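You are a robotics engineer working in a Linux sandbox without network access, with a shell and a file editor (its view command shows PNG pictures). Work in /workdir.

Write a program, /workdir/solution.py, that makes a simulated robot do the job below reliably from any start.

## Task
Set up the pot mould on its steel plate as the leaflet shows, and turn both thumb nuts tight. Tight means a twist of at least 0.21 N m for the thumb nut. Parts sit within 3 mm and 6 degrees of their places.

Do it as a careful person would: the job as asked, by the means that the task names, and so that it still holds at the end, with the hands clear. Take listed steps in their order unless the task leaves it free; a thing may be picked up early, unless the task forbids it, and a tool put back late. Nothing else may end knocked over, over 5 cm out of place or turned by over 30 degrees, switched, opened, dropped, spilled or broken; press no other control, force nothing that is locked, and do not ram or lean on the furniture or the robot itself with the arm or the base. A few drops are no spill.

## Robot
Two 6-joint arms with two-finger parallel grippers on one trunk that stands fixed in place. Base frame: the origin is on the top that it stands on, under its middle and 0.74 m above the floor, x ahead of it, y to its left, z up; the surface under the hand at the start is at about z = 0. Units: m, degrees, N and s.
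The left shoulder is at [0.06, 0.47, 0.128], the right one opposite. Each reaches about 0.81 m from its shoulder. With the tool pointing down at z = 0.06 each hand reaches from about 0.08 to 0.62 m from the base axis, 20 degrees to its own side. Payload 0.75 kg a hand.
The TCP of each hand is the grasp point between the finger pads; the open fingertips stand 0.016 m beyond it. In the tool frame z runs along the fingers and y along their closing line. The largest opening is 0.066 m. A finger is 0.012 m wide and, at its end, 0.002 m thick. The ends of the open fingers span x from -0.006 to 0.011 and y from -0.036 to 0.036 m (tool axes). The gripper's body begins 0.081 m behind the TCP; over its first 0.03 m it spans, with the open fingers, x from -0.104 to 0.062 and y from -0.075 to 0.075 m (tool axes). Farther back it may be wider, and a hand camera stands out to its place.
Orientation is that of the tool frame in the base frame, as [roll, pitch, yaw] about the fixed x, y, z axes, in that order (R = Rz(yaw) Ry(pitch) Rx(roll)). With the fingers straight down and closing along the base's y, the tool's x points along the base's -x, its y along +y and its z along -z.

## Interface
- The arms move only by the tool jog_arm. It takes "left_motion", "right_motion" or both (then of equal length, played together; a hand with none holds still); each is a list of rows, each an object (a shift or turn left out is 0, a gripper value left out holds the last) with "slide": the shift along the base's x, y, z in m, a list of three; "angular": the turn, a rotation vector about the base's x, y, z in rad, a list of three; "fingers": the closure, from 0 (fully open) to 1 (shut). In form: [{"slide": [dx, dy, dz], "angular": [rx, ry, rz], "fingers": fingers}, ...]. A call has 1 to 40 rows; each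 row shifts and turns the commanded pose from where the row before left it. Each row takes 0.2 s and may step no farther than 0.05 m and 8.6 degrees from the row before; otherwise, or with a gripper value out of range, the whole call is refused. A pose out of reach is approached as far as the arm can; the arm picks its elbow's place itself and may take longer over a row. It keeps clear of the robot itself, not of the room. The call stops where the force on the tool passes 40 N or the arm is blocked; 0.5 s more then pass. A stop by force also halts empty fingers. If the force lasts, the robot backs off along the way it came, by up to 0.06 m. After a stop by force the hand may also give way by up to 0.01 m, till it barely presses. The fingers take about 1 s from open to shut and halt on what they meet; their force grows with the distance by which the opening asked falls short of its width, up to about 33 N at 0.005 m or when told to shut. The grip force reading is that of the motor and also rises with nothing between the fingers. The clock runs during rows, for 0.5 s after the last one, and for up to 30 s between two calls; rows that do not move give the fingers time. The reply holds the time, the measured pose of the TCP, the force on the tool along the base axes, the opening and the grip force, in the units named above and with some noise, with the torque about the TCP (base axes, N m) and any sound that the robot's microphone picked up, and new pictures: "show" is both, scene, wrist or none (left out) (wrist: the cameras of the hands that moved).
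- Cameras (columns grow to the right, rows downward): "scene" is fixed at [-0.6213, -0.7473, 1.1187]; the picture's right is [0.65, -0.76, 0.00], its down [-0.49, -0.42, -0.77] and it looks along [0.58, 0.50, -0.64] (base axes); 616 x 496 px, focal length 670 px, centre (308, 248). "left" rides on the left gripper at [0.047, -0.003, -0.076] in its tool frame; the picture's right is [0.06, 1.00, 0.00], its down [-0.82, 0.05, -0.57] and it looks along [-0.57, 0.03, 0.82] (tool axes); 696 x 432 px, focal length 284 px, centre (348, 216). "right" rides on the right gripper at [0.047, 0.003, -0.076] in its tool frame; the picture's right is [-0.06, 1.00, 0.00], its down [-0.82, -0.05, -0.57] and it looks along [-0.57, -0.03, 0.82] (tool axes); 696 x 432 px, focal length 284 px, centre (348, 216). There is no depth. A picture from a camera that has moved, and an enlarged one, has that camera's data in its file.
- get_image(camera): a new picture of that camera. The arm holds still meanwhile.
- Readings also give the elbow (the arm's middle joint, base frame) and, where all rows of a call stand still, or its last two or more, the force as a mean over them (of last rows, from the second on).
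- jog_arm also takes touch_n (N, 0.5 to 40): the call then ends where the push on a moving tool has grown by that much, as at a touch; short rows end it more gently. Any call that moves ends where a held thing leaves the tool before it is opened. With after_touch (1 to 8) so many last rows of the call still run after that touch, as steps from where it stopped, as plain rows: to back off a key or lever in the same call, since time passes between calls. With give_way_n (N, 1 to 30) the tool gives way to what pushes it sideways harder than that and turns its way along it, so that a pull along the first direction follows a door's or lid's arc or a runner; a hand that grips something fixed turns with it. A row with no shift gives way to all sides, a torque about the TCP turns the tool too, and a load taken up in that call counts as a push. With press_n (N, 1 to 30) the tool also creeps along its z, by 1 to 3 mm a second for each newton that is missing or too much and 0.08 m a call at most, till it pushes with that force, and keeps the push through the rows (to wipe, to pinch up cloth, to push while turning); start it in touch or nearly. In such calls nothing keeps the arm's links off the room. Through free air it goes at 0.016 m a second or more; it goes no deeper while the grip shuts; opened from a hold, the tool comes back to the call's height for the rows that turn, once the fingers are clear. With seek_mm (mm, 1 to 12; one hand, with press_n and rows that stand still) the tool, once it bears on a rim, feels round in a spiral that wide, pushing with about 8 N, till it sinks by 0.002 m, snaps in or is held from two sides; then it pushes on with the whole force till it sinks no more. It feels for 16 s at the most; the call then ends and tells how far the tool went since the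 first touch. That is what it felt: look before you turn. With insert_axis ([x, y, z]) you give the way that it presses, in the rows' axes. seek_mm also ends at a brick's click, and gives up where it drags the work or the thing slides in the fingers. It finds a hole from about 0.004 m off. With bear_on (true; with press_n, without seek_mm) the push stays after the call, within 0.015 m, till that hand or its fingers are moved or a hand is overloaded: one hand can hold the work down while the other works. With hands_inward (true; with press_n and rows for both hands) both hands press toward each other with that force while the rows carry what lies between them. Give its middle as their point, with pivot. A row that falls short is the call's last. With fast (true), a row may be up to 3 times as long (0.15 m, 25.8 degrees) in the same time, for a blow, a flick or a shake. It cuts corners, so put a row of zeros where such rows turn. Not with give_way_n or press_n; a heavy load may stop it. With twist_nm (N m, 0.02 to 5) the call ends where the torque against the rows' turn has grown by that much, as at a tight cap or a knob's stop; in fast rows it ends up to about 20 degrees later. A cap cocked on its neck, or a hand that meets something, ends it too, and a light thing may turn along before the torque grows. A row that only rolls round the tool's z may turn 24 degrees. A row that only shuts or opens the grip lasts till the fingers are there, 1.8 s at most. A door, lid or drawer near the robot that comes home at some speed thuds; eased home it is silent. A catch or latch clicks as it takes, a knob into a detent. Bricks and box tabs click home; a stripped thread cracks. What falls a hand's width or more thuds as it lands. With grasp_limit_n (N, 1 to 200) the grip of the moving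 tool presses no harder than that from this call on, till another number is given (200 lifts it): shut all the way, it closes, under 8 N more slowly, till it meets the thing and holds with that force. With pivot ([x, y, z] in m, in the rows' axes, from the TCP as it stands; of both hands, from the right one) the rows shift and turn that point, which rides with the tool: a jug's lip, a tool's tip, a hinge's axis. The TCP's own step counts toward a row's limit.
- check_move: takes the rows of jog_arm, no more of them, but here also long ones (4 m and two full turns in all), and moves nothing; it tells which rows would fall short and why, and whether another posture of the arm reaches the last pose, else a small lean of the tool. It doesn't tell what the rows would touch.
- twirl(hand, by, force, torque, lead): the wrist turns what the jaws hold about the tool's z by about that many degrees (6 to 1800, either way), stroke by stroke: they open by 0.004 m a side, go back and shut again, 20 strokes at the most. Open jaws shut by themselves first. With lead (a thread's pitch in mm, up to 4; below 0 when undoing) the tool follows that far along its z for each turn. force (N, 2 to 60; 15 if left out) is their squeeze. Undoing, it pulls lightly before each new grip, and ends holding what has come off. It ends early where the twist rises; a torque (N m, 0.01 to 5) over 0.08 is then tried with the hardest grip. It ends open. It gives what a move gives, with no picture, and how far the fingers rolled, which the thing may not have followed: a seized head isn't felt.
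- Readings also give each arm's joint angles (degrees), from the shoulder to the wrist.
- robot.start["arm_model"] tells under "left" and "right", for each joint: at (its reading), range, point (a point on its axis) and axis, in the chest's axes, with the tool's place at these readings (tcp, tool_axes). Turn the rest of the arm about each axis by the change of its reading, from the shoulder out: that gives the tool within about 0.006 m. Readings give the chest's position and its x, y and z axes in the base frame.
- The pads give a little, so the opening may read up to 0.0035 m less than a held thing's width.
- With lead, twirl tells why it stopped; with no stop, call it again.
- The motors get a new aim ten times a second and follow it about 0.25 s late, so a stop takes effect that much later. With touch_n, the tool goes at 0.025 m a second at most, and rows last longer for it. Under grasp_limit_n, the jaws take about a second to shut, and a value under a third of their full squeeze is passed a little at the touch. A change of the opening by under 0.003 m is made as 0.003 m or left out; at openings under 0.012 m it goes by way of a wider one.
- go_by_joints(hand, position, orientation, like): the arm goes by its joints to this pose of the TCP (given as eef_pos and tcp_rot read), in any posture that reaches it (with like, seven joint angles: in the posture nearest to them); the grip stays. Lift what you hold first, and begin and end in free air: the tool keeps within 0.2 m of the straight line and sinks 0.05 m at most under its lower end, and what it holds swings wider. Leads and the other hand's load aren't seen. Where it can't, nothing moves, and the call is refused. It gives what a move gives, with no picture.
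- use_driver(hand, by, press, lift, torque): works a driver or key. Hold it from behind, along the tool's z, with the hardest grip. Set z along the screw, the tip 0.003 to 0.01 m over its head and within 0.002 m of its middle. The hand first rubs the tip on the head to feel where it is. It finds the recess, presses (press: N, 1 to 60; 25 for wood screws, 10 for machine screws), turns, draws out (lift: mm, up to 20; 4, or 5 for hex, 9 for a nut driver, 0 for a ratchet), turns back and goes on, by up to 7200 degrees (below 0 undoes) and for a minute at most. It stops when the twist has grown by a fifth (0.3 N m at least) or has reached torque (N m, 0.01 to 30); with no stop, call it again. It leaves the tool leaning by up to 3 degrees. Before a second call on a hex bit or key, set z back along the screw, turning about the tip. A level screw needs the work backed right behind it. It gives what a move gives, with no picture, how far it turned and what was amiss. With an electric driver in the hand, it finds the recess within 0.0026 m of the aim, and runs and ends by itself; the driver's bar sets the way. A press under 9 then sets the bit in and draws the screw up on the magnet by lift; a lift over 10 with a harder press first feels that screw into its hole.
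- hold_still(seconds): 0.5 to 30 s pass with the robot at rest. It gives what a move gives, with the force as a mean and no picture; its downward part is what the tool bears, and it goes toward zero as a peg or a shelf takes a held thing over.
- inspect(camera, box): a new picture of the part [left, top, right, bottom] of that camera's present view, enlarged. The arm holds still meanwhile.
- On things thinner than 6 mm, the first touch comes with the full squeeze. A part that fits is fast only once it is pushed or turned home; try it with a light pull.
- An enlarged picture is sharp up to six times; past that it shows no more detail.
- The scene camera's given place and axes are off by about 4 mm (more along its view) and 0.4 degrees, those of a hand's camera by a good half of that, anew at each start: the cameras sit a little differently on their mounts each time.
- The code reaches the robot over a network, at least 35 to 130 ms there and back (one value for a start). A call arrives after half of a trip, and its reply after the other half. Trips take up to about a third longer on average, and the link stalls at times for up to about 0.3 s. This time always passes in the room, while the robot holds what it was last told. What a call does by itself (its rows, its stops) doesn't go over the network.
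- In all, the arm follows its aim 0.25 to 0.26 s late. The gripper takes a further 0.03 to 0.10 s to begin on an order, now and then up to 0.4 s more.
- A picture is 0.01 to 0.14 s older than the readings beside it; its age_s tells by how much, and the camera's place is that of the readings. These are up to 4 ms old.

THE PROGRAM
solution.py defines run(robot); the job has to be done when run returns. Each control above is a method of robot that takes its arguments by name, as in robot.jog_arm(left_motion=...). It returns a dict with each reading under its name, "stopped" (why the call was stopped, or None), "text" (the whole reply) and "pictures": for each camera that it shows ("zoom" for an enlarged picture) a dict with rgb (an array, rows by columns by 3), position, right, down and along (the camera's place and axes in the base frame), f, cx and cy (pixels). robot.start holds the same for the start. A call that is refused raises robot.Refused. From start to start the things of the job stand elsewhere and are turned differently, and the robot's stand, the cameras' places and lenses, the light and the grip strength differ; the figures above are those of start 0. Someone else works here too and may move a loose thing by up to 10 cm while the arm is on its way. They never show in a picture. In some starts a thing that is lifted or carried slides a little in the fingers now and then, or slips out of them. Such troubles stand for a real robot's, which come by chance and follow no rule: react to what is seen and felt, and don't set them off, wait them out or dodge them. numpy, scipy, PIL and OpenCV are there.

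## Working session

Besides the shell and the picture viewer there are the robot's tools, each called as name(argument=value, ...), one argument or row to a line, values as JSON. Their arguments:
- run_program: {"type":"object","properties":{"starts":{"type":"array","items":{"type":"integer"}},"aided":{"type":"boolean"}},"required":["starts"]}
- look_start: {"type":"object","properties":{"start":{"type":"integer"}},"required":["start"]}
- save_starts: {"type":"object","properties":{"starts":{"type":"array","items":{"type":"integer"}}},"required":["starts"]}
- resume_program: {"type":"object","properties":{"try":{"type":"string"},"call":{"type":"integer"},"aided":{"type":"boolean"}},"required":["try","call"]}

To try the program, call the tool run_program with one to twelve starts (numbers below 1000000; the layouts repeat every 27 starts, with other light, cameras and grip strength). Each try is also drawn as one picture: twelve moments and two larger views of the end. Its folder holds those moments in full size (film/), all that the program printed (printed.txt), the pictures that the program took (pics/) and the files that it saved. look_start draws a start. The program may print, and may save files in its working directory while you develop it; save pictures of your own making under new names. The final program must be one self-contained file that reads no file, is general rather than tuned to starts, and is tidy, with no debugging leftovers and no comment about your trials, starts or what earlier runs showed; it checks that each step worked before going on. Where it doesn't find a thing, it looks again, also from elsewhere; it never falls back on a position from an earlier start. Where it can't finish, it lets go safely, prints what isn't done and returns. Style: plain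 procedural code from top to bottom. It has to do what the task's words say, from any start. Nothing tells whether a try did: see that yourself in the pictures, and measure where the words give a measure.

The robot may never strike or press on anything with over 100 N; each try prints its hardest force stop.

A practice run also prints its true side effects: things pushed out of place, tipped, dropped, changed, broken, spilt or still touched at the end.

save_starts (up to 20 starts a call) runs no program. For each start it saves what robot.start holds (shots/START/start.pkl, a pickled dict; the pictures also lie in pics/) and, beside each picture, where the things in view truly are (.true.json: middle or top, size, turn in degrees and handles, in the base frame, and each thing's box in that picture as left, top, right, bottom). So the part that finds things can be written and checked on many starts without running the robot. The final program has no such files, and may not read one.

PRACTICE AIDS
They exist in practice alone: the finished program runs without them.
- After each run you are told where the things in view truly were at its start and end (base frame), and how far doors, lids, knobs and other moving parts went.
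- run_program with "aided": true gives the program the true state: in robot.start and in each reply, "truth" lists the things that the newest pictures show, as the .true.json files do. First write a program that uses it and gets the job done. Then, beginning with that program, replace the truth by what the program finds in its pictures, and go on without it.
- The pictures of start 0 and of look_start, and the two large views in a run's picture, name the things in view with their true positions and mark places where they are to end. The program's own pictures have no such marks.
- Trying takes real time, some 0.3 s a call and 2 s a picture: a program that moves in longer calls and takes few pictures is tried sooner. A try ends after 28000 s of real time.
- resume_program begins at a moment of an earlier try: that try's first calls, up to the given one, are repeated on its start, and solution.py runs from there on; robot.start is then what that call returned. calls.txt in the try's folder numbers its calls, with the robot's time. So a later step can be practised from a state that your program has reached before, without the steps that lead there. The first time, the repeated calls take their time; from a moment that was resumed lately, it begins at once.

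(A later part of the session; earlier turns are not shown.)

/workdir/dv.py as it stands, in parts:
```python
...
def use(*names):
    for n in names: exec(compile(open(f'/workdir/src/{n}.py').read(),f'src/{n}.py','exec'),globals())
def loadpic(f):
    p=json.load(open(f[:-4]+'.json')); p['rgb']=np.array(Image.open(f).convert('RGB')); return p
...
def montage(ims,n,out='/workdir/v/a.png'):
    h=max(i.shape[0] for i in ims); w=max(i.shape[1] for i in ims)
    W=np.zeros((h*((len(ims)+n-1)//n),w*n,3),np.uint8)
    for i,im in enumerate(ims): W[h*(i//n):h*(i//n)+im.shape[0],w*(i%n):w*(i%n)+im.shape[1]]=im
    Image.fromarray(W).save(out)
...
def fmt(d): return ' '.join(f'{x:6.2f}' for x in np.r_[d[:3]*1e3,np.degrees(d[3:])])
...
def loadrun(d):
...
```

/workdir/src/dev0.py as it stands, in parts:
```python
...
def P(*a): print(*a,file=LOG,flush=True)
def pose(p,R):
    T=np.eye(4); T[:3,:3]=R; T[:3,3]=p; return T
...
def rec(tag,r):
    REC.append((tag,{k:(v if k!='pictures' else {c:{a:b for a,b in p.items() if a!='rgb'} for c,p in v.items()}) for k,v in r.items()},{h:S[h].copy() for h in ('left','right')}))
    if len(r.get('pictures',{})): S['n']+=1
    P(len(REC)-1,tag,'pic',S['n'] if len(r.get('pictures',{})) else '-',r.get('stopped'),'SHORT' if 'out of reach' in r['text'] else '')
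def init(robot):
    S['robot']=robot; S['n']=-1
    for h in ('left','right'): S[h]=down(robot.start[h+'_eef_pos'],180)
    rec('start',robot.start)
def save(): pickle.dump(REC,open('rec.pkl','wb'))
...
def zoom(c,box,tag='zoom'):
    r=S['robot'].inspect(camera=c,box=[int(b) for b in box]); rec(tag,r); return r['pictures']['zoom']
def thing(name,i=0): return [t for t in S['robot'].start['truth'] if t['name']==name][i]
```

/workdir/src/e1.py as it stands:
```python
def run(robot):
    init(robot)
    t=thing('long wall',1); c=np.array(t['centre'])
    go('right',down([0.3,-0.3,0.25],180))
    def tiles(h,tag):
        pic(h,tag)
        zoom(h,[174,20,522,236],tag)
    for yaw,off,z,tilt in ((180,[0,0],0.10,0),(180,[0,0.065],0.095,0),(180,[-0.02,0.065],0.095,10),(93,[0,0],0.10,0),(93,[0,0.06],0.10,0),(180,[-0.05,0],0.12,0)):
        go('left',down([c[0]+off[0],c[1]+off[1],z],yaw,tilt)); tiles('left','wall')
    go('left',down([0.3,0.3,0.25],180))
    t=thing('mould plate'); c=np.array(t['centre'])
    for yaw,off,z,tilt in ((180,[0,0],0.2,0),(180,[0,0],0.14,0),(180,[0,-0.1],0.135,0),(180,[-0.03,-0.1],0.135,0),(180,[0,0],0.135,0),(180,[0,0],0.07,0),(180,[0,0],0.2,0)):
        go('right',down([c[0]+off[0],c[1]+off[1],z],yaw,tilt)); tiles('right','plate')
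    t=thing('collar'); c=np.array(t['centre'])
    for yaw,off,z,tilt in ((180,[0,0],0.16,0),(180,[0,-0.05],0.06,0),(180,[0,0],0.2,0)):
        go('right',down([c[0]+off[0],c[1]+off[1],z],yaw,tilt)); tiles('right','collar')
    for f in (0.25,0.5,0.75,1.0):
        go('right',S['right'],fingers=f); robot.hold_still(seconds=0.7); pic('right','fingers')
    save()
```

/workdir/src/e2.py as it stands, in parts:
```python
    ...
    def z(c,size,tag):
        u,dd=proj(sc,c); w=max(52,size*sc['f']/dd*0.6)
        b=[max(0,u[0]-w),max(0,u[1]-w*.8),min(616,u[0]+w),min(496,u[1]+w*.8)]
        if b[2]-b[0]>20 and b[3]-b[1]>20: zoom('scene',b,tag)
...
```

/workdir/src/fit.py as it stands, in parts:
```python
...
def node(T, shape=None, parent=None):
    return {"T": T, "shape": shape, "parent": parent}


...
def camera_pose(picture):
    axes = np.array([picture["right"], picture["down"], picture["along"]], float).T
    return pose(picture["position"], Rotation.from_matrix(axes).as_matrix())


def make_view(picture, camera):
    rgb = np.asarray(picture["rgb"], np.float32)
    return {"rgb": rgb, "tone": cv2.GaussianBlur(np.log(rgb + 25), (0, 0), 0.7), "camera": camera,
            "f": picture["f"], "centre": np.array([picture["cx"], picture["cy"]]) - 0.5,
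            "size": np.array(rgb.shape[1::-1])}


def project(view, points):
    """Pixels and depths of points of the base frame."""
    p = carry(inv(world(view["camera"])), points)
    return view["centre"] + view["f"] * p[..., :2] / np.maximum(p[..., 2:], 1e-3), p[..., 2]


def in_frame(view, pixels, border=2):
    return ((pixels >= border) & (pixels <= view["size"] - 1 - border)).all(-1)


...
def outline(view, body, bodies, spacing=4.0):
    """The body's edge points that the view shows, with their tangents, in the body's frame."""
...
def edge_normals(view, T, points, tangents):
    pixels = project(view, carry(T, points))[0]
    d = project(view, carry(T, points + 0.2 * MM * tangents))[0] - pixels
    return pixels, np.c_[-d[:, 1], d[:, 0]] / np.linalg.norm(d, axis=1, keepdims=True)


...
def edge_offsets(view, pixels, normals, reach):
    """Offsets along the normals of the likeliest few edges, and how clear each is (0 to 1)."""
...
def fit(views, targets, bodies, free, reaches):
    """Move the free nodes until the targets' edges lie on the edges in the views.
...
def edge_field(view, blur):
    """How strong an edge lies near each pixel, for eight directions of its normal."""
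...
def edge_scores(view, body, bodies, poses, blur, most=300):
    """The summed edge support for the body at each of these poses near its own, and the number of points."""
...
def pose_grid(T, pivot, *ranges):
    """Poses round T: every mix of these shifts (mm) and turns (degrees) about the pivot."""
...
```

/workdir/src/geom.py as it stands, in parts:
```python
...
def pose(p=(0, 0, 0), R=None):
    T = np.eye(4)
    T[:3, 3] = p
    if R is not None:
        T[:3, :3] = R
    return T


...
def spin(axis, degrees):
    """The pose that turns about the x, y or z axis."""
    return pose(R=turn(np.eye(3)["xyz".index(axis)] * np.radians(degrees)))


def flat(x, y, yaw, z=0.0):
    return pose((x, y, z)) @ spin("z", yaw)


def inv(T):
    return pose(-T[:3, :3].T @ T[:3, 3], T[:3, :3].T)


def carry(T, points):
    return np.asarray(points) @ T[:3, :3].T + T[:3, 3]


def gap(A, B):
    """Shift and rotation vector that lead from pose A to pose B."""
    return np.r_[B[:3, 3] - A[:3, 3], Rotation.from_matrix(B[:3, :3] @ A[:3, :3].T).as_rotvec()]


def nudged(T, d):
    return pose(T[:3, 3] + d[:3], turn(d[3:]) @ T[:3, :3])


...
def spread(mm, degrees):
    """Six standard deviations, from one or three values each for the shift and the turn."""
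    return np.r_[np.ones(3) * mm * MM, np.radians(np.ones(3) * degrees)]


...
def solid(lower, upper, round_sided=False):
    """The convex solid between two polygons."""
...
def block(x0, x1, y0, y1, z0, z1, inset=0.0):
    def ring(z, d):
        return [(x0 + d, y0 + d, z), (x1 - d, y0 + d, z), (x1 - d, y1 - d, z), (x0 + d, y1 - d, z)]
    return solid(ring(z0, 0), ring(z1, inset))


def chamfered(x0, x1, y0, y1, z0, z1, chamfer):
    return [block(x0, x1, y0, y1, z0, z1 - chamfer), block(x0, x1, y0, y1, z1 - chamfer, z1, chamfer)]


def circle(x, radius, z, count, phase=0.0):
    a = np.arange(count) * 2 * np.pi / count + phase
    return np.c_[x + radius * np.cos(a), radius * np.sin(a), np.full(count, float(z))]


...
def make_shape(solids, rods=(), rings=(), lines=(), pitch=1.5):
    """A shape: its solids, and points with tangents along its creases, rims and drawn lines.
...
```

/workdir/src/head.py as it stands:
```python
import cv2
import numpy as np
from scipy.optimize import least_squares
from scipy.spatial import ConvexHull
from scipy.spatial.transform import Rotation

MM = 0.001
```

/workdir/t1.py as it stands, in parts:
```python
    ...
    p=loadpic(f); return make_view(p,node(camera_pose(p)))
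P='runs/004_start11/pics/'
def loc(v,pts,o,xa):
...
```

View /workdir/v/a.png

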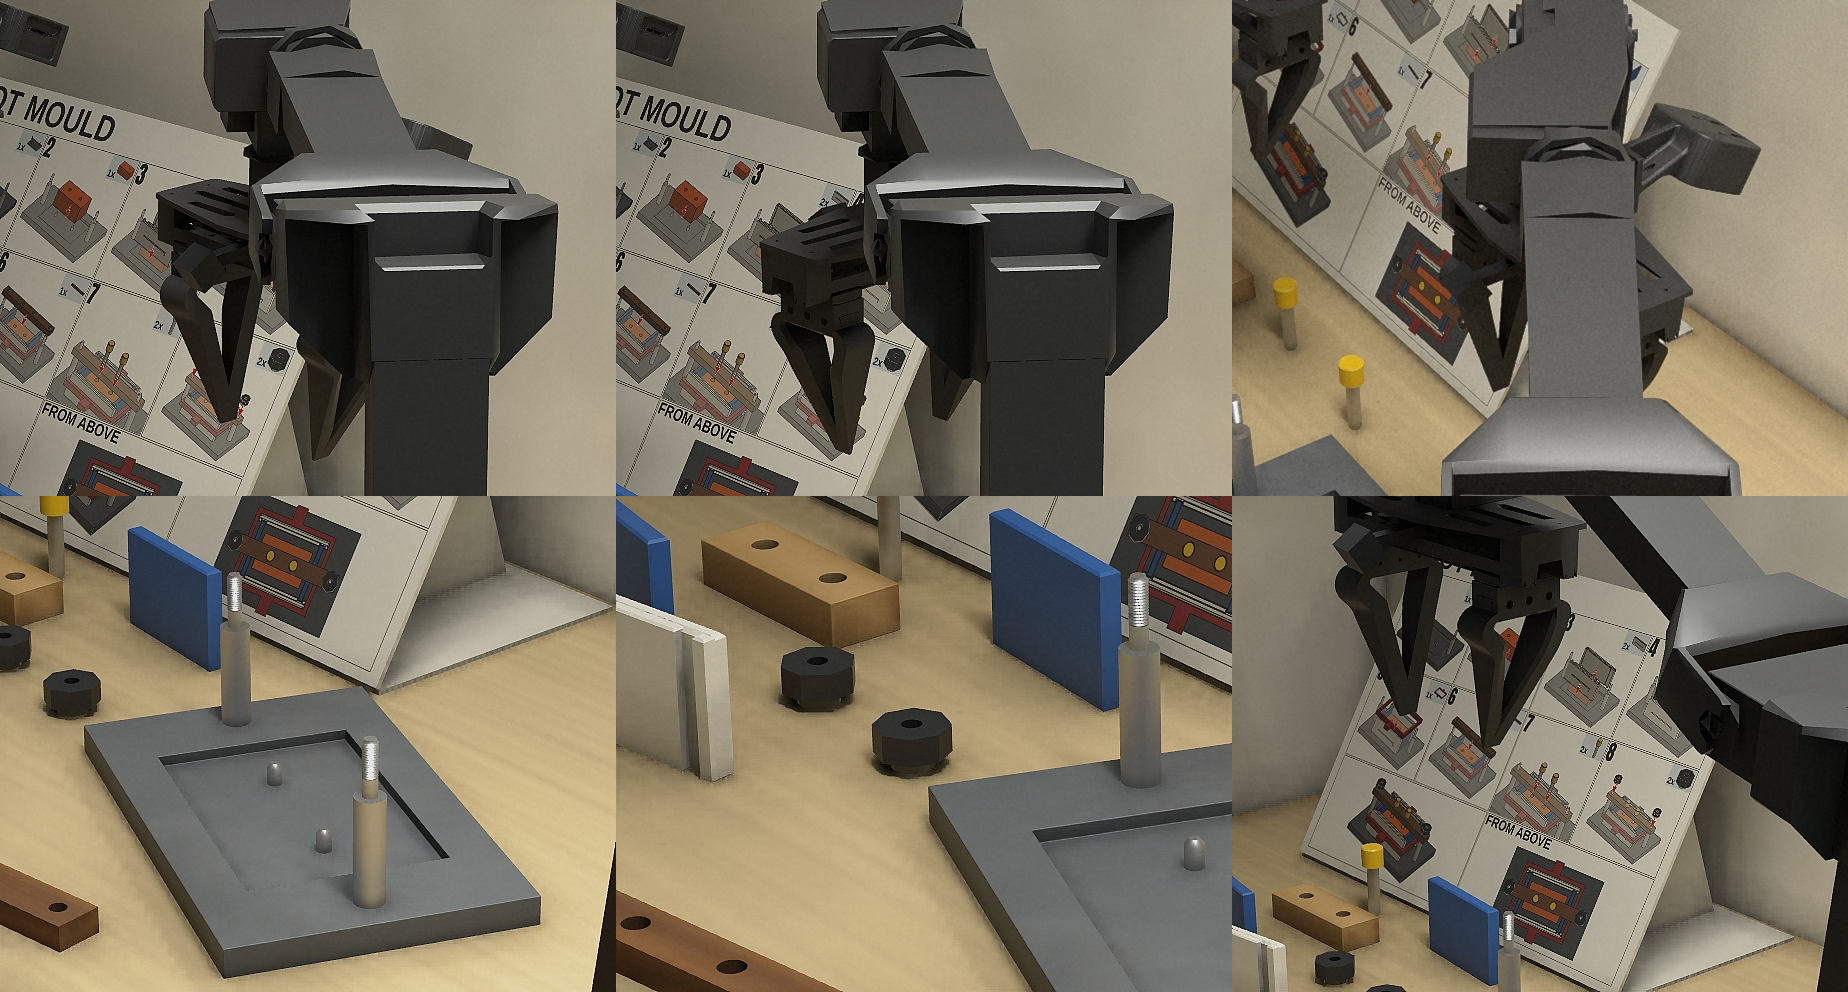

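```bash
cd /workdir; cat > caldims.py <<'EOF'
from dv import *
from scipy.spatial import cKDTree
D0={
'plate':dict(t=14,fl=8,rx=79,ry=52.5,dx=40,dr=4,dz=20,dtr=2.2,dzc=16.5,px=108,pr=8,pz=72,sr=4,sz=100.8,str=3),
'core':dict(x=54,y=28,h=46,hx=26,hr=6,ins=0.01),
'long':dict(x=78,y0=-6,y1=2,y2=6,h=62,c=2,c2=1,mx=61,lx=71.5,ex=50,ey=-10,e0=26,e1=32),
'end':dict(x=43.5,y=5,h=62,c=1.5),
'collar':dict(x=86.5,y=60.5,ix=78.5,iy=52.5,h=12,tx=13,ty=84.5),
'bar':dict(x=122,y=13,h=14,ex=108,er=5,mx=26,mr=5.7),
'pin':dict(r=5,R=9,z=46,h=60,c=0.8),
'nut':dict(R=16.2,z=5,h=18,r=4.3),
'holder':dict(x=50,y=18,h=22,hx=26,hr=6),
}
def build(k,d):
    g=type('o',(),d)
    if k=='plate':
        S=[block(-130,130,-80,80,0,g.fl),block(-130,-g.rx,-80,80,g.fl,g.t),block(g.rx,130,-80,80,g.fl,g.t),block(-g.rx,g.rx,g.ry,80,g.fl,g.t),block(-g.rx,g.rx,-80,-g.ry,g.fl,g.t)]
        rods=[];rings=[]
        for s in(-1,1):
            rods+=[(s*g.dx,g.dr,g.fl,g.dzc),(s*g.px,g.pr,g.t,g.pz),(s*g.px,g.sr,g.pz,g.sz)]
            rings+=[(s*g.dx,g.dr,g.fl),(s*g.dx,g.dtr,g.dz),(s*g.px,g.pr,g.t),(s*g.px,g.pr,g.pz),(s*g.px,g.str,102)]
        return make_shape(S,rods,rings)
    if k in('core','holder'): return make_shape([block(-g.x,g.x,-g.y,g.y,0,g.h,d.get('ins',0))],[],[(s*g.hx,g.hr,g.h) for s in(-1,1)])
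    if k=='long': return make_shape(chamfered(-g.x,g.x,g.y0,g.y1,0,g.h,g.c)+chamfered(-g.mx,g.mx,g.y1,g.y2,0,g.h,g.c2)+chamfered(g.lx,g.x,g.y1,g.y2,0,g.h,g.c2)+chamfered(-g.x,-g.lx,g.y1,g.y2,0,g.h,g.c2)+[block(-g.ex,g.ex,g.ey,g.y0,g.e0,g.e1)])
    if k=='end': return make_shape(chamfered(-g.x,g.x,-g.y,g.y,0,g.h,g.c))
    if k=='collar': return make_shape([block(-g.x,g.x,g.iy,g.y,0,g.h),block(-g.x,g.x,-g.y,-g.iy,0,g.h),block(g.ix,g.x,-g.iy,g.iy,0,g.h),block(-g.x,-g.ix,-g.iy,g.iy,0,g.h),block(-g.tx,g.tx,g.y,g.ty,0,g.h),block(-g.tx,g.tx,-g.ty,-g.y,0,g.h)])
    if k=='bar': return make_shape([block(-g.x,g.x,-g.y,g.y,0,g.h)],[],[(s*x,r,g.h) for s in(-1,1) for x,r in((g.ex,g.er),(g.mx,g.mr))])
    if k=='pin': return make_shape([],[(0,g.r,2,g.z),(0,g.R,g.z,g.h-g.c)],[(0,g.R,g.z),(0,g.R-g.c/2,g.h-g.c/2)])
    if k=='nut': return make_shape([solid(circle(0,g.R,g.z,8,np.pi/8),circle(0,g.R,g.h,8,np.pi/8))],[],[(0,g.r,g.h)])
NAME={'mould plate':'plate','mould core':'core','long wall':'long','end wall':'end','collar':'collar','clamp bar':'bar','drain pin':'pin','thumb nut':'nut','pin holder':'holder'}
if __name__=='__main__':
  D=pickle.load(open('dims.pkl','rb')) if os.path.exists('dims.pkl') else {k:dict(v) for k,v in D0.items()}
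  SH={k:build(k,D[k]) for k in D}
  sets=[]
  for d,s in (('runs/004_start11',11),('runs/004_start14',14),('runs/007_start23',23),('runs/007_start17',17),('runs/007_start24',24),('runs/007_start10',10)):
    fs=sorted(glob.glob(d+'/pics/*zoom.png'))[(2 if '007' in d else 0):]
    cam=node(camera_pose(loadpic(fs[0]))); views=[make_view(loadpic(f),cam) for f in fs]
    T={}
    for c in ['scene','left','right']:
        for t in json.load(open(f'shots/{s}/pics/000_{c}.true.json'))['things']: T[t['name'],tuple(t['centre'])]=t
    B=[]
    for t in T.values():
        if t['name'] in NAME:
            k=NAME[t['name']]; M=flat(*t['centre'][:2],t['yaw'])
            if k=='long': M=M@pose((0,0.002,0))
            b=node(M,SH[k]); b['kind']=k; b['T0']=M; B.append(b)
    # coarse camera
    C=cam['T']; best=None
    big=[b for b in B if b['kind'] in('plate','core','collar','end','bar')]
    pl=[b for b in B if b['kind']=='plate'][0]
    r=np.arange(-16,16.1,1.0); sc=0
    for v in views:
        for b in big: sc=sc+edge_scores(v,b,B,pose_grid(b['T'],b['T'][:3,3],r,r,[0],[0],[0],[0]),3,60)[0]
    dxy=pose_grid(np.eye(4),np.zeros(3),r,r,[0],[0],[0],[0])[np.argmax(sc)]
    cam['T']=inv(dxy)@C; cam['T0']=C
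    fit(views,big,B,[(cam,C,spread(8,0.5))],[4,3,2])
    for b in B:
        opts=[b['T']@spin('z',a) for a in ((0,180) if b['kind']=='long' else (0,22.5) if b['kind']=='nut' else (0,))]
        r=np.arange(-3,3.1,0.5); res=[]
        for M in opts:
            if b['kind']=='long' and M is opts[1]: M=M@pose((0,0.004,0))
            b['T']=M; G=pose_grid(M,M[:3,3],r,r,[0],[0],[0],[0]); sc=sum(edge_scores(v,b,B,G,1)[0] for v in views); res.append((sc.max(),G[sc.argmax()]))
        if b['kind'] in('long','nut'): print(s,b['kind'],[round(x[0]) for x in res])
        b['T']=max(res,key=lambda x:x[0])[1]; b['T0']=b['T']
    for v in views:
        for k in [k for k in v if isinstance(k,tuple)]: del v[k]
        del v['rgb']
    sets.append((views,cam,B))
  keys=[(k,n) for k in D for n in D[k]]
  for it,reach in enumerate((2,1.5,1,1,0.7,0.7)):
    free=[]
    for views,cam,B in sets: free+=[(cam,spread(8,0.5))]+[(b,spread(np.array([1.5,1.5,.01]),np.array([.01,.01,1 if b['kind']!='nut' else 10]))) for b in B]
    n=6*len(free); col={id(f[0]):6*i for i,f in enumerate(free)}
    prior=np.r_[np.concatenate([f[1] for f in free])**-2,np.full(len(keys),1/1.0**2)]
    H=np.diag(prior); g=prior*np.r_[np.concatenate([gap(f[0]['T'],f[0]['T0']) for f in free]),[D0[k][m]-D[k][m] for k,m in keys]]
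    PS={(k,m):build(k,{**D[k],m:D[k][m]+0.002}) for k,m in keys}
    for views,cam,B in sets:
      for b in B:
        b['shape']=SH[b['kind']]
      for b in B:
        for v in views:
            pts,tan=outline(v,b,B,6)
            if len(pts)<5: continue
            pix,nrm=edge_normals(v,b['T'],pts,tan); p=carry(b['T'],pts); depth=project(v,p)[1]; scale=v['f']*MM/np.median(depth); w=max(1.5,reach*scale)
            off,cl=edge_offsets(v,pix,nrm,w); lk=cl*np.exp(-.5*(off/(.5*w))**2); tot=lk.sum(1); miss=(lk*off).sum(1)/(tot+1e-9); wt=tot/(tot+.25)/(1+(.3*scale)**2)
            pull=np.c_[nrm*v['f'],-((pix-v['centre'])*nrm).sum(1)]/depth[:,None]@cam['T'][:3,:3].T
            idx=list(range(col[id(cam)],col[id(cam)]+6))+list(range(col[id(b)],col[id(b)]+6)); J=[-np.c_[pull,np.cross(p-cam['T'][:3,3],pull)],np.c_[pull,np.cross(p-b['T'][:3,3],pull)]]
            for i,(k,m) in enumerate(keys):
                if k!=b['kind']: continue
                q=outline(v,node(b['T'],PS[k,m]),[],0.01)[0]; dd,ii=cKDTree(q).query(pts); dp=np.where(dd[:,None]<1e-5,q[ii]-pts,0)/0.002
                J.append(((dp@b['T'][:3,:3].T)*pull).sum(1)[:,None]); idx.append(n+i)
            J=np.hstack(J); H[np.ix_(idx,idx)]+=J.T@(J*wt[:,None]); g[idx]+=J.T@(wt*miss)
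    x=np.linalg.solve(H,g); sd=np.sqrt(np.diag(np.linalg.inv(H)))[n:]
    for f in free: f[0]['T']=nudged(f[0]['T'],x[col[id(f[0])]:col[id(f[0])]+6])
    for (k,m),dx in zip(keys,x[n:]): D[k][m]+=dx
    SH={k:build(k,D[k]) for k in D}
  for k in D: print(k,' '.join(f'{m}={D[k][m]:.2f}({sd[keys.index((k,m))]:.2f})' for m in D[k]))
  for views,cam,B in sets: print(fmt(gap(cam['T0'],cam['T'])))
  pickle.dump(D,open('dims.pkl','wb'))
  pickle.dump([(cam['T'],[(b['kind'],b['T']) for b in B]) for v,cam,B in sets],open('poses.pkl','wb'))
EOF
rm -f dims.pkl; time python3 caldims.py
```

```text
11 long [488, 341]
11 long [1597, 964]
11 nut [57, 146]
11 nut [106, 184]
14 long [649, 373]
14 long [2359, 1536]
14 nut [143, 239]
14 nut [213, 331]
23 long [1407, 861]
23 long [2778, 2158]
23 nut [425, 677]
23 nut [453, 604]
17 long [867, 584]
17 long [2462, 1499]
17 nut [128, 201]
17 nut [60, 107]
24 long [489, 387]
24 long [718, 402]
24 nut [72, 144]
24 nut [86, 178]
10 long [924, 497]
10 long [575, 256]
10 nut [67, 121]
10 nut [72, 140]
plate t=15.36(0.05) fl=9.65(0.06) rx=78.89(0.03) ry=52.77(0.02) dx=40.04(0.08) dr=3.98(0.07) dz=21.64(0.13) dtr=1.95(0.08) dzc=16.50(1.00) px=108.22(0.03) pr=7.94(0.02) pz=71.78(0.08) sr=3.90(0.03) sz=100.80(1.00) str=2.94(0.05)
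core x=53.94(0.04) y=27.88(0.04) h=45.63(0.08) hx=26.04(0.05) hr=5.71(0.03) ins=-0.05(0.04)
long x=78.17(0.02) y0=-5.85(0.34) y1=1.40(0.34) y2=5.93(0.34) h=61.07(0.03) c=1.61(0.01) c2=-0.03(0.01) mx=60.64(0.03) lx=71.51(0.03) ex=49.74(0.06) ey=-9.45(0.34) e0=21.77(0.06) e1=29.03(0.04)
end x=43.68(0.02) y=5.02(0.01) h=60.12(0.05) c=0.20(0.02)
collar x=86.68(0.03) y=60.63(0.02) ix=78.97(0.02) iy=52.89(0.02) h=11.59(0.04) tx=11.68(0.03) ty=84.43(0.05)
bar x=122.12(0.05) y=13.06(0.02) h=13.81(0.07) ex=108.08(0.07) er=4.51(0.05) mx=26.02(0.07) mr=5.41(0.05)
pin r=4.98(0.03) R=8.81(0.03) z=44.78(0.33) h=59.73(0.32) c=-0.28(0.07)
nut R=16.05(0.02) z=5.59(0.33) h=17.63(0.32) r=4.21(0.04)
holder x=49.90(0.03) y=17.94(0.02) h=21.61(0.04) hx=26.02(0.04) hr=5.98(0.03)
 -2.87   4.55   3.77  -0.47   0.08   0.17
 -2.81  -0.62   8.57   0.28  -0.25   0.23
 -0.64  -1.42  -2.75  -0.04  -0.11  -0.17
 -3.09  -0.09   1.73   0.21  -0.13  -0.07
  1.56  -0.23  -4.32  -0.36   0.24  -0.15
  2.76   4.46  -6.42  -0.05  -0.27  -0.32
real	1m26.425s
user	1m33.706s
sys	0m2.219s
```

```bash
cd /workdir
cat > t2.py <<'EOF'
from dv import *
R=loadrun('runs/006_start11')
def read(r,h): return pose(r[h+'_eef_pos'],Rotation.from_euler('xyz',r[h+'_tcp_rot'],degrees=True).as_matrix())
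for tag,r,c in R[:1]:
    for h in('left','right'):
        print(h,(inv(read(r,h))@camera_pose(r['pictures'][h])).round(4))
for s in (1,2):
    r=pickle.load(open(f'shots/{s}/start.pkl','rb')); print((inv(read(r,'right'))@camera_pose(r['pictures']['right'])).round(4)[:3].ravel())
M=inv(read(R[0][1],'right'))@camera_pose(R[0][1]['pictures']['right'])
def un(u,y):
    d=M[:3,:3]@np.r_[(np.array(u)-(347.5,215.5))/284.3,1]; return ((M[:3,3]+d*(y-M[1,3])/d[1])*1e3).round(1)
for u in [(238,155),(245,179),(155,431),(112,212),(60,224),(0,220)]: print(u,un(u,-0.033))
for u in [(434,142),(429,168),(531,431),(540,195),(565,203),(660,184),(695,190)]: print(u,un(u,0.033))
ims=[r['pictures']['right']['rgb'] for tag,r,c in R if tag=='fingers']
print([r['right_gripper_width'] for tag,r,c in R if tag=='fingers'])
montage([cv2.resize(np.clip(255*(i/255.)**0.5,0,255).astype(np.uint8),None,fx=1.3,fy=1.3) for i in (ims[0],ims[2])],2)
EOF
python3 t2.py
```

```text
left [[ 6.000e-02 -8.171e-01 -5.733e-01  4.630e-02]
 [ 9.982e-01  4.900e-02  3.460e-02 -4.000e-03]
 [-2.000e-04 -5.744e-01  8.186e-01 -7.570e-02]
 [ 0.000e+00  0.000e+00  0.000e+00  1.000e+00]]
right [[-5.980e-02 -8.166e-01 -5.741e-01  4.780e-02]
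 [ 9.982e-01 -4.910e-02 -3.400e-02  1.600e-03]
 [-4.000e-04 -5.751e-01  8.181e-01 -7.560e-02]
 [ 0.000e+00  0.000e+00  0.000e+00  1.000e+00]]
[-0.0606 -0.8155 -0.5756  0.0479  0.9982 -0.0504 -0.0337  0.0019 -0.0015
 -0.5765  0.8171 -0.0753]
[-6.010e-02 -8.170e-01 -5.735e-01  4.700e-02  9.982e-01 -4.910e-02
 -3.470e-02  1.800e-03  2.000e-04 -5.746e-01  8.185e-01 -7.550e-02]
(238, 155) [ 15.8 -33.    4.2]
(245, 179) [  7.8 -33.    4.1]
(155, 431) [ -5.6 -33.  -57.9]
(112, 212) [ 27.1 -33.  -42.4]
(60, 224) [ 30. -33. -49.]
(0, 220) [ 33.6 -33.  -53.3]
(434, 142) [ 5.5 33.  31.8]
(429, 168) [-7.  33.  34.6]
(531, 431) [-19.6  33.  -54.7]
(540, 195) [ 20.8  33.  -33.8]
(565, 203) [ 22.8  33.  -39.4]
(660, 184) [ 31.7  33.  -49.7]
(695, 190) [ 32.7  33.  -52.7]Traceback (most recent call last):
  File "/workdir/t2.py", line 15, in <module>
    print([r['right_gripper_width'] for tag,r,c in R if tag=='fingers'])
           ~^^^^^^^^^^^^^^^^^^^^^^^
KeyError: 'right_gripper_width'
```

View /workdir/v/a.png

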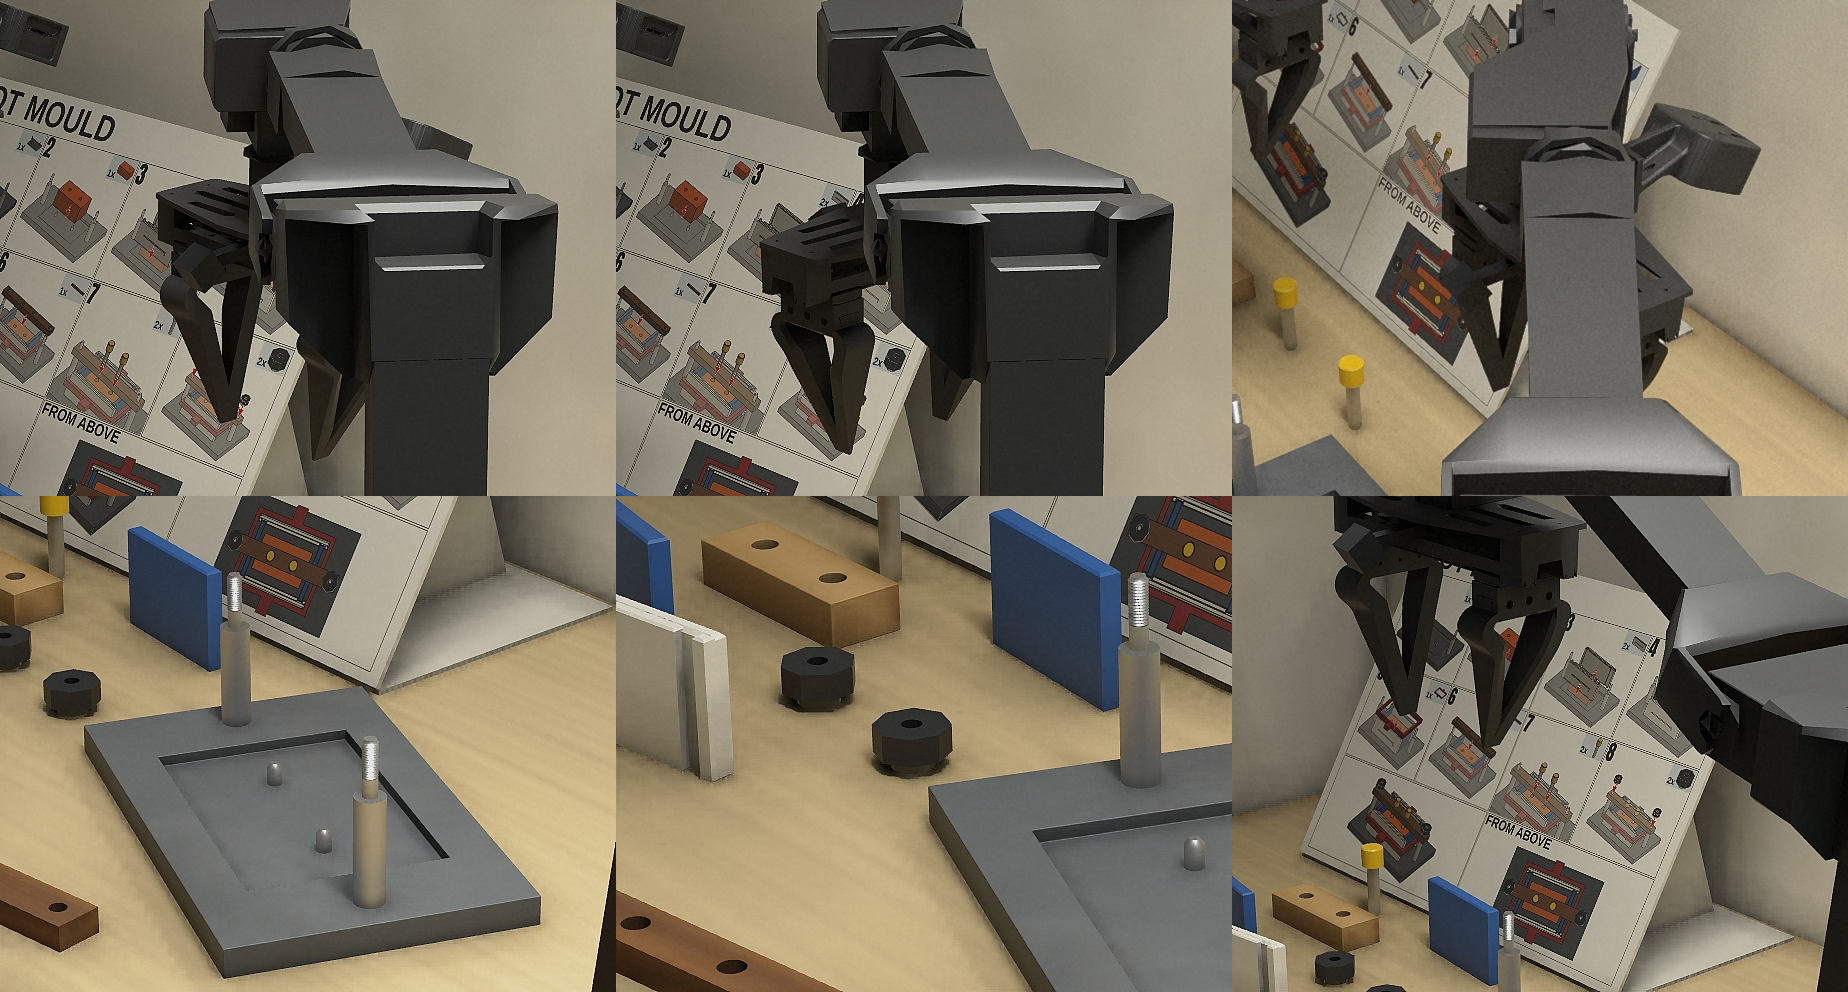

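```bash
cd /workdir; rm v/a.png; python3 -c "
from dv import *
R=loadrun('runs/006_start11')
ims=[r['pictures']['right']['rgb'] for tag,r,c in R if tag=='fingers']
s=pickle.load(open('shots/3/start.pkl','rb'))['pictures']['left']['rgb']
montage([np.clip(255*(i/255.)**0.5,0,255).astype(np.uint8) for i in (s,ims[2])],2)
"
```

```text
(no output)
```

View /workdir/v/a.png

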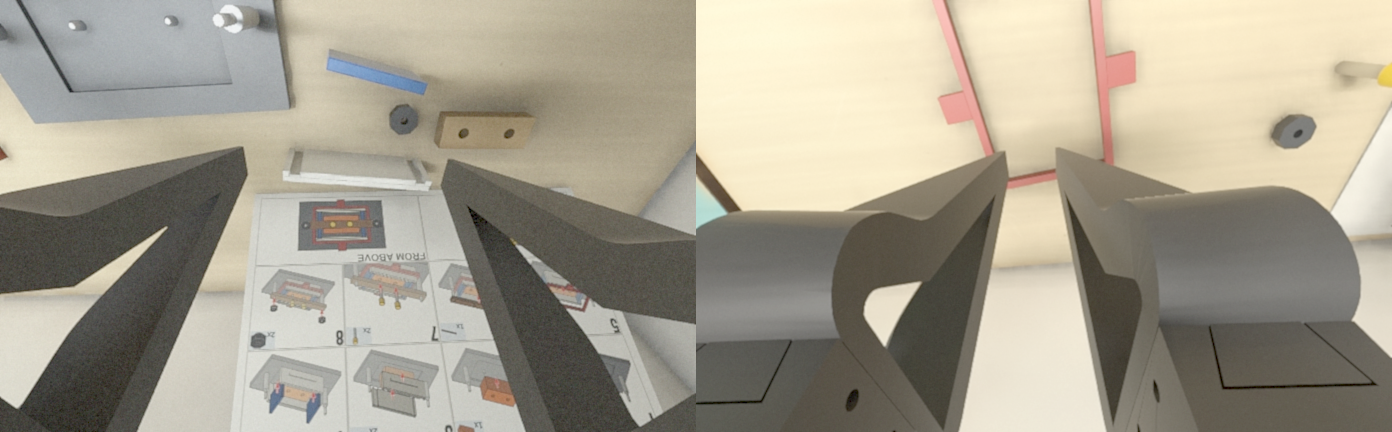

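```bash
cd /workdir; cat > t3.py <<'EOF'
from dv import *
def read(r,h): return pose(r[h+'_eef_pos'],Rotation.from_euler('xyz',r[h+'_tcp_rot'],degrees=True).as_matrix())
# silhouette of dark fingers near the tip -> lines -> 3D
data=[]
for s in range(27):
    r=pickle.load(open(f'shots/{s}/start.pkl','rb'))
    for h in('left','right'):
        M=inv(read(r,h))@camera_pose(r['pictures'][h]); data.append([make_view(r['pictures'][h],node(M)),M,33.0,len(data)])
R=loadrun('runs/006_start11')
print([r['right_gripper_width'] for tag,r,c in R[-9:] if tag=='go'])
for (tag,r,c),w in zip([x for x in R if x[0]=='fingers'],(24.75,16.5,8.25,0)):
    data.append([make_view(r['pictures']['right'],data[23][0]['camera']),data[23][1],w,23])
names='ax az bx bz cx cy t dx dy'.split(); x0=np.array([10,16,-1,16,-10,3,2,20,12.])
def lines(x,w,s):
    ax,az,bx,bz,cx,cy,t,dx,dy=x
    L=np.array([[(ax,w,az),(bx,w,bz)],[(bx,w,bz),(cx,w+cy,-35)],[(ax,w+t,az),(dx,w+dy,-25)]]); L[...,1]*=s; return L*MM
tt=np.linspace(.08,.92,14)
def pts(x,w):
    L=np.concatenate([lines(x,w,s) for s in(-1,1)]); p=(L[:,None,0]+tt[:,None]*(L[:,1]-L[:,0])[:,None]).reshape(-1,3); t=np.repeat(L[:,1]-L[:,0],len(tt),0); return p,t/np.linalg.norm(t,axis=1,keepdims=True)
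x=x0.copy(); off=np.zeros((54,3))
g=np.stack(np.meshgrid(*[np.arange(-6,6.1,1)]*3),-1).reshape(-1,3)
for v,M,w,i in data[:54]:
    p,t=pts(x,w); u,n=edge_normals(v,np.eye(4),p,t); lay=np.round(np.arctan2(n[:,1],n[:,0])*8/np.pi).astype(int)%8
    U=np.clip(np.round(project(v,p[None]-g[:,None]*MM)[0]),0,v['size']-1).astype(int); off[i]=g[edge_field(v,3)[lay,U[...,1],U[...,0]].sum(1).argmax()]; del v['field',3]
for reach in (10,8,6,4,3,2,2):
    obs=[]
    for v,M,w,i in data:
        p,t=pts(x,w); u,n=edge_normals(v,pose(-off[i]*MM),p,t); o,c=edge_offsets(v,u,n,reach); ok=(c[:,0]>.7)&in_frame(v,u)
        if w<9: ok[:28]=False; ok[42:70]=False
        obs.append((n,(u*n).sum(1)+o[:,0],ok))
    def res(z):
        xx=z[:9]; of=z[9:].reshape(-1,3); out=[(xx-x0)/10,of.ravel()/2]
        for (v,M,w,i),(n,pl,ok) in zip(data,obs): out.append((((project(v,pts(xx,w)[0]-of[i]*MM)[0]*n).sum(1)-pl)*(1 if w==33 else 3))[ok])
        return np.concatenate(out)
    r=least_squares(res,np.r_[x,off.ravel()],loss='soft_l1',max_nfev=4); x=r.x[:9]; off=r.x[9:].reshape(-1,3)
    print(dict(zip(names,x.round(2).tolist())),np.median(abs(r.fun)).round(2))
print(off[0::2].mean(0),off[1::2].mean(0),off.std(0),abs(off).max(0))
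EOF
time python3 t3.py
```

```text
[0.05, 0.033, 0.017, 0.0]
{'ax': 10.09, 'az': 15.13, 'bx': 0.06, 'bz': 15.02, 'cx': -11.38, 'cy': 1.73, 't': 2.01, 'dx': 20.44, 'dy': 12.33} 0.63
{'ax': 10.32, 'az': 14.71, 'bx': 0.81, 'bz': 14.53, 'cx': -11.85, 'cy': 2.34, 't': 2.27, 'dx': 20.09, 'dy': 12.82} 0.45
{'ax': 10.76, 'az': 14.61, 'bx': 0.64, 'bz': 14.71, 'cx': -17.54, 'cy': 5.16, 't': 0.99, 'dx': 19.39, 'dy': 15.87} 0.25
{'ax': 10.73, 'az': 14.58, 'bx': 0.77, 'bz': 14.53, 'cx': -17.4, 'cy': 5.06, 't': 1.24, 'dx': 19.25, 'dy': 16.24} 0.22
{'ax': 10.73, 'az': 14.58, 'bx': 0.77, 'bz': 14.53, 'cx': -17.4, 'cy': 5.06, 't': 1.24, 'dx': 19.25, 'dy': 16.24} 0.21
{'ax': 10.73, 'az': 14.58, 'bx': 0.77, 'bz': 14.53, 'cx': -17.4, 'cy': 5.06, 't': 1.24, 'dx': 19.25, 'dy': 16.24} 0.21
{'ax': 10.73, 'az': 14.58, 'bx': 0.77, 'bz': 14.53, 'cx': -17.4, 'cy': 5.06, 't': 1.24, 'dx': 19.25, 'dy': 16.24} 0.21
[ 1.90897017  0.05597651 -1.3877524 ] [ 1.5767076 -0.491066  -0.6109057] [2.09168348 1.90675933 2.44158663] [5.8579334  5.64359261 5.07812124]
real	0m25.646s
user	0m24.744s
sys	0m1.341s
```

```bash
cd /workdir
cat > src/shapes.py <<'EOF'
# ---------------------------------------------------------------- the parts and the hands
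# A part's origin is the middle of its foot; x runs along it. A long wall's grooves face +y.

def plate_shape():
    solids = [block(-130, 130, -80, 80, 0, 10), block(-130, -79, -80, 80, 10, 16), block(79, 130, -80, 80, 10, 16),
              block(-79, 79, 53, 80, 10, 16), block(-79, 79, -80, -53, 10, 16)]
    rods, rings = [], []
    for s in (-1, 1):
        rods += [(40 * s, 4, 10, 18), (108 * s, 8, 16, 72), (108 * s, 3.9, 72, 101)]
        rings += [(40 * s, 4, 10), (40 * s, 2, 22), (108 * s, 8, 16), (108 * s, 8, 72), (108 * s, 3, 102)]
    return make_shape(solids, rods, rings)


def long_wall_shape():
    solids = chamfered(-78, 78, -6, 2, 0, 62, 2.0) + [block(-50, 50, -10, -6, 23, 29)]
    for x0, x1 in ((-78, -71.5), (-60.6, 60.6), (71.5, 78)):
        solids += chamfered(x0, x1, 2, 6, 0, 62, 1.0)
    return make_shape(solids)


def collar_shape():
    return make_shape([block(-86.6, 86.6, 52.7, 60.6, 0, 12), block(-86.6, 86.6, -60.6, -52.7, 0, 12),
                       block(78.7, 86.6, -52.7, 52.7, 0, 12), block(-86.6, -78.7, -52.7, 52.7, 0, 12),
                       block(-12, 12, 60.6, 84.6, 0, 12), block(-12, 12, -84.6, -60.6, 0, 12)])


def finger_shape(s):
    """One finger in the tool frame, with its face at y = 0 and its back toward s."""
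    def ring(x0, x1, y0, y1, z):
        return [(x0, s * y0, z), (x1, s * y0, z), (x1, s * y1, z), (x0, s * y1, z)]
    solids = [solid(ring(-1.5, 9.5, -0.3, 2, 16), ring(-24, 23, 3, 24, -42), True),
              solid(ring(-24, 27, 2, 26, -42), ring(-30, 33, 2, 28, -56), True),
              solid(ring(-30, 33, 2, 28, -56), ring(-30, 27, 2, 28, -81), True)]
    lines = [((9, 0, 15.6), (-0.95, 0, 15.55)), ((-0.95, 0, 15.55), (-19.1, s * 5.06, -34)),
             ((9, s * 1.24, 15.6), (17.5, s * 16.2, -24))]
    return make_shape(solids, lines=lines)


SHAPES = {
    "plate": plate_shape(),
    "core": make_shape([block(-54, 54, -28, 28, 0, 46)], rings=[(-26, 5.7, 46), (26, 5.7, 46)]),
    "long wall": long_wall_shape(),
    "end wall": make_shape(chamfered(-43.6, 43.6, -5, 5, 0, 62, 1.5)),
    "collar": collar_shape(),
    "bar": make_shape([block(-122, 122, -13, 13, 0, 14)],
                      rings=[(-108, 4.5, 14), (108, 4.5, 14), (-26, 5.4, 14), (26, 5.4, 14)]),
    "pin": make_shape([], rods=[(0, 5, 2, 45), (0, 8.9, 45, 59.5)], rings=[(0, 8.9, 45), (0, 8.8, 59.8)]),
    "nut": make_shape([solid(circle(0, 16, 6, 8), circle(0, 16, 18, 8))], rings=[(0, 4.2, 18)]),
    "holder": make_shape([block(-50, 50, -18, 18, 0, 22)], rings=[(-26, 6, 22), (26, 6, 22)]),
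}
FINGERS = {-1: finger_shape(-1), 1: finger_shape(1)}
EOF
cat > src/kin.py <<'EOF'
# ---------------------------------------------------------------- the arms' geometry
# Joints, the same for both arms (rad): waist, shoulder, elbow, forearm roll, wrist bend, tool roll.

SHOULDER = {"left": np.array([0.06, 0.47, 0.128]), "right": np.array([0.06, -0.47, 0.128])}
UPPER_ARM, ELBOW_OFFSET, FOREARM, WRIST_TO_TCP = 0.3, 0.06, 0.3, 0.1998


def joint_frames(side, q):
    """The frames after each joint, and last that of the tool."""
    links = [(SHOULDER[side], 2), ((0, 0, 0), 1), ((ELBOW_OFFSET, 0, UPPER_ARM), 1), ((0, 0, FOREARM), 2),
             ((0, 0, 0), 1), ((0, 0, 0), 2)]
    T, frames = np.eye(4), []
    for (shift, axis), angle in zip(links, q):
        c, s = np.cos(angle), np.sin(angle)
        T = T @ pose(shift, [[c, -s, 0], [s, c, 0], [0, 0, 1]] if axis == 2 else [[c, 0, s], [0, 1, 0], [-s, 0, c]])
        frames.append(T)
    return frames + [T @ pose((0, 0, WRIST_TO_TCP))]


def tool_pose(side, q):
    return joint_frames(side, q)[-1]


def joints_for(side, T, near=None):
    """The joints that give this tool pose, elbow up and wrist bent down, or None out of reach."""
    x, y, z = T[:3, 3] - WRIST_TO_TCP * T[:3, 2] - SHOULDER[side]
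    upper, crook = np.hypot(UPPER_ARM, ELBOW_OFFSET), np.arctan2(ELBOW_OFFSET, UPPER_ARM)
    cosine = (x * x + y * y + z * z - upper ** 2 - FOREARM ** 2) / (2 * upper * FOREARM)
    if abs(cosine) > 1:
        return None
    bend = np.arccos(cosine)
    rise = np.arctan2(np.hypot(x, y), z) - np.arctan2(FOREARM * np.sin(bend), upper + FOREARM * cosine)
    q = np.array([np.arctan2(y, x), rise - crook, bend + crook, 0, 0, 0])
    M = joint_frames(side, q[:3])[2][:3, :3].T @ T[:3, :3]
    q[3:] = np.arctan2(M[1, 2], M[0, 2]), np.arccos(np.clip(M[2, 2], -1, 1)), np.arctan2(M[2, 1], -M[2, 0])
    return q if near is None else near + (q - near + np.pi) % (2 * np.pi) - np.pi


def upright(p, yaw):
    """The tool pointing straight down at p, its camera side toward yaw."""
    return flat(p[0], p[1], yaw, p[2]) @ spin("x", 180)
EOF
cat > src/e3.py <<'EOF'
def run(robot):
    init(robot)
    for h in('left','right'): S[h]=read(robot.start,h)
    rng=np.random.default_rng(int(robot.start['left_eef_pos'][0]*1e4))
    def jgo(h,q1,tag):
        q0=joints_for(h,S[h]); n=1
        while True:
            Ts=[tool_pose(h,q0+(q1-q0)*k/n) for k in range(n+1)]; d=np.array([gap(a,b) for a,b in zip(Ts,Ts[1:])])
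            if np.linalg.norm(d[:,:3],axis=1).max()<0.035 and np.linalg.norm(d[:,3:],axis=1).max()<0.14: break
            n+=1
        r=robot.jog_arm(**{h+'_motion':[{'slide':list(x[:3]),'angular':list(x[3:])} for x in d]+[{}]*2},show='wrist'); S[h]=Ts[-1]; rec(tag,r)
    T=[t for t in robot.start['truth']]; pl=thing('mould plate')['centre']
    for h,o in(('left','right'),('right','left')):
        sg=1 if h=='left' else -1
        jgo(o,joints_for(o,upright([0.3,-sg*0.42,0.3],180)),'park')
        k=0
        while k<22:
            c=np.array(pl) if k<14 else np.array([0.25,sg*0.26,0])
            tilt=rng.uniform(0,35) if k%2 else 0
            p=c+rng.uniform(-1,1,3)*[.07,.1,0]; p[2]=rng.uniform(.15,.25)
            az=np.degrees(np.arctan2(*(p-SHOULDER[h])[1::-1]))
            M=pose(p)@spin('z',az)@spin('y',-tilt)@spin('z',180+rng.uniform(-80,80))@spin('x',180)
            M[:3,3]-=M[:3,2]*0.0+np.array([np.cos(np.radians(az)),np.sin(np.radians(az)),0])*np.tan(np.radians(tilt))*p[2]
            q=joints_for(h,M)
            if q is None or not(.5<q[2]<2.7 and .4<q[4]<2.1 and q[1]<1.15 and abs(q[3])<1.3) or M[0,3]>0.36 or M[0,3]<0.17: continue
            jgo(h,q,h); k+=1
            if k in(3,9,):
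                for i in range(6):
                    q=joints_for(h,S[h]); jgo(h,q+np.radians(rng.choice([-1.5,1.5],6)),h)
        jgo(h,joints_for(h,upright([0.3,sg*0.3,0.25],180)),h)
    save()
EOF
cat src/head.py src/dev0.py src/geom.py src/kin.py src/e3.py | sed 's/^def pose(p,R):/def pose_(p,R):/' > solution.py; python3 -c "
from dv import *
use('shapes','kin')
R=pickle.load(open('runs/006_start11/rec.pkl','rb'))
def read(r,h): return pose(r[h+'_eef_pos'],Rotation.from_euler('xyz',r[h+'_tcp_rot'],degrees=True).as_matrix())
import dv
for tag,r,c in R[1:45:4]:
  if tag=='go':
    for h in('left','right'): q=dv.joints_for(h,read(r,h)); print(r[h+'_joint angles'],np.degrees(q).round(2),fmt(gap(dv.tool_pose(h,q),read(r,h))))
" | head -8
```

```text
[50.6, 10.6, 0.0, 71.7, 0.1, 98.4, 50.6] [-50.55  10.55  71.78  -0.15  98.44 -50.57]   0.00   0.00   0.00   0.00   0.00   0.00
[35.2, -11.3, 0.0, 98.2, 0.2, 94.2, 35.1] [ 35.24 -11.41  98.29   0.11  94.14  35.14]   0.00   0.00   0.00   0.00  -0.00  -0.00
[40.3, -30.2, 0.0, 143.5, 0.1, 67.0, 40.1] [-4.0210e+01 -3.0280e+01  1.4359e+02 -1.3000e-01  6.6980e+01 -4.0060e+01]  -0.00  -0.00   0.00   0.00   0.00   0.00
[35.2, -11.4, 0.0, 98.3, 0.2, 94.1, 35.1] [ 35.16 -11.53  98.43   0.19  94.07  35.16]   0.00   0.00   0.00  -0.00   0.00  -0.00
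[64.8, -28.5, 0.0, 137.2, 0.1, 71.1, 64.8] [-6.4770e+01 -2.8580e+01  1.3727e+02 -9.0000e-02  7.1130e+01 -6.4740e+01]   0.00   0.00  -0.00  -0.00  -0.00   0.00
[35.1, -11.6, 0.0, 98.5, 0.2, 94.0, 35.1] [ 35.09 -11.72  98.58   0.21  93.97  35.1 ]   0.00   0.00   0.00   0.00  -0.00   0.00
[34.9, -13.0, 0.0, 99.3, 0.3, 93.9, 34.9] [-34.97 -13.1   99.39  -0.28  93.76 -34.99]  -0.00   0.00  -0.00  -0.00  -0.00  -0.00
[65.6, 37.1, 0.0, 39.5, 0.0, 103.7, 65.3] [ 6.5560e+01  3.7090e+01  3.9480e+01 -4.0000e-02  1.0374e+02  6.5360e+01]   0.00   0.00   0.00   0.00  -0.00  -0.00
```

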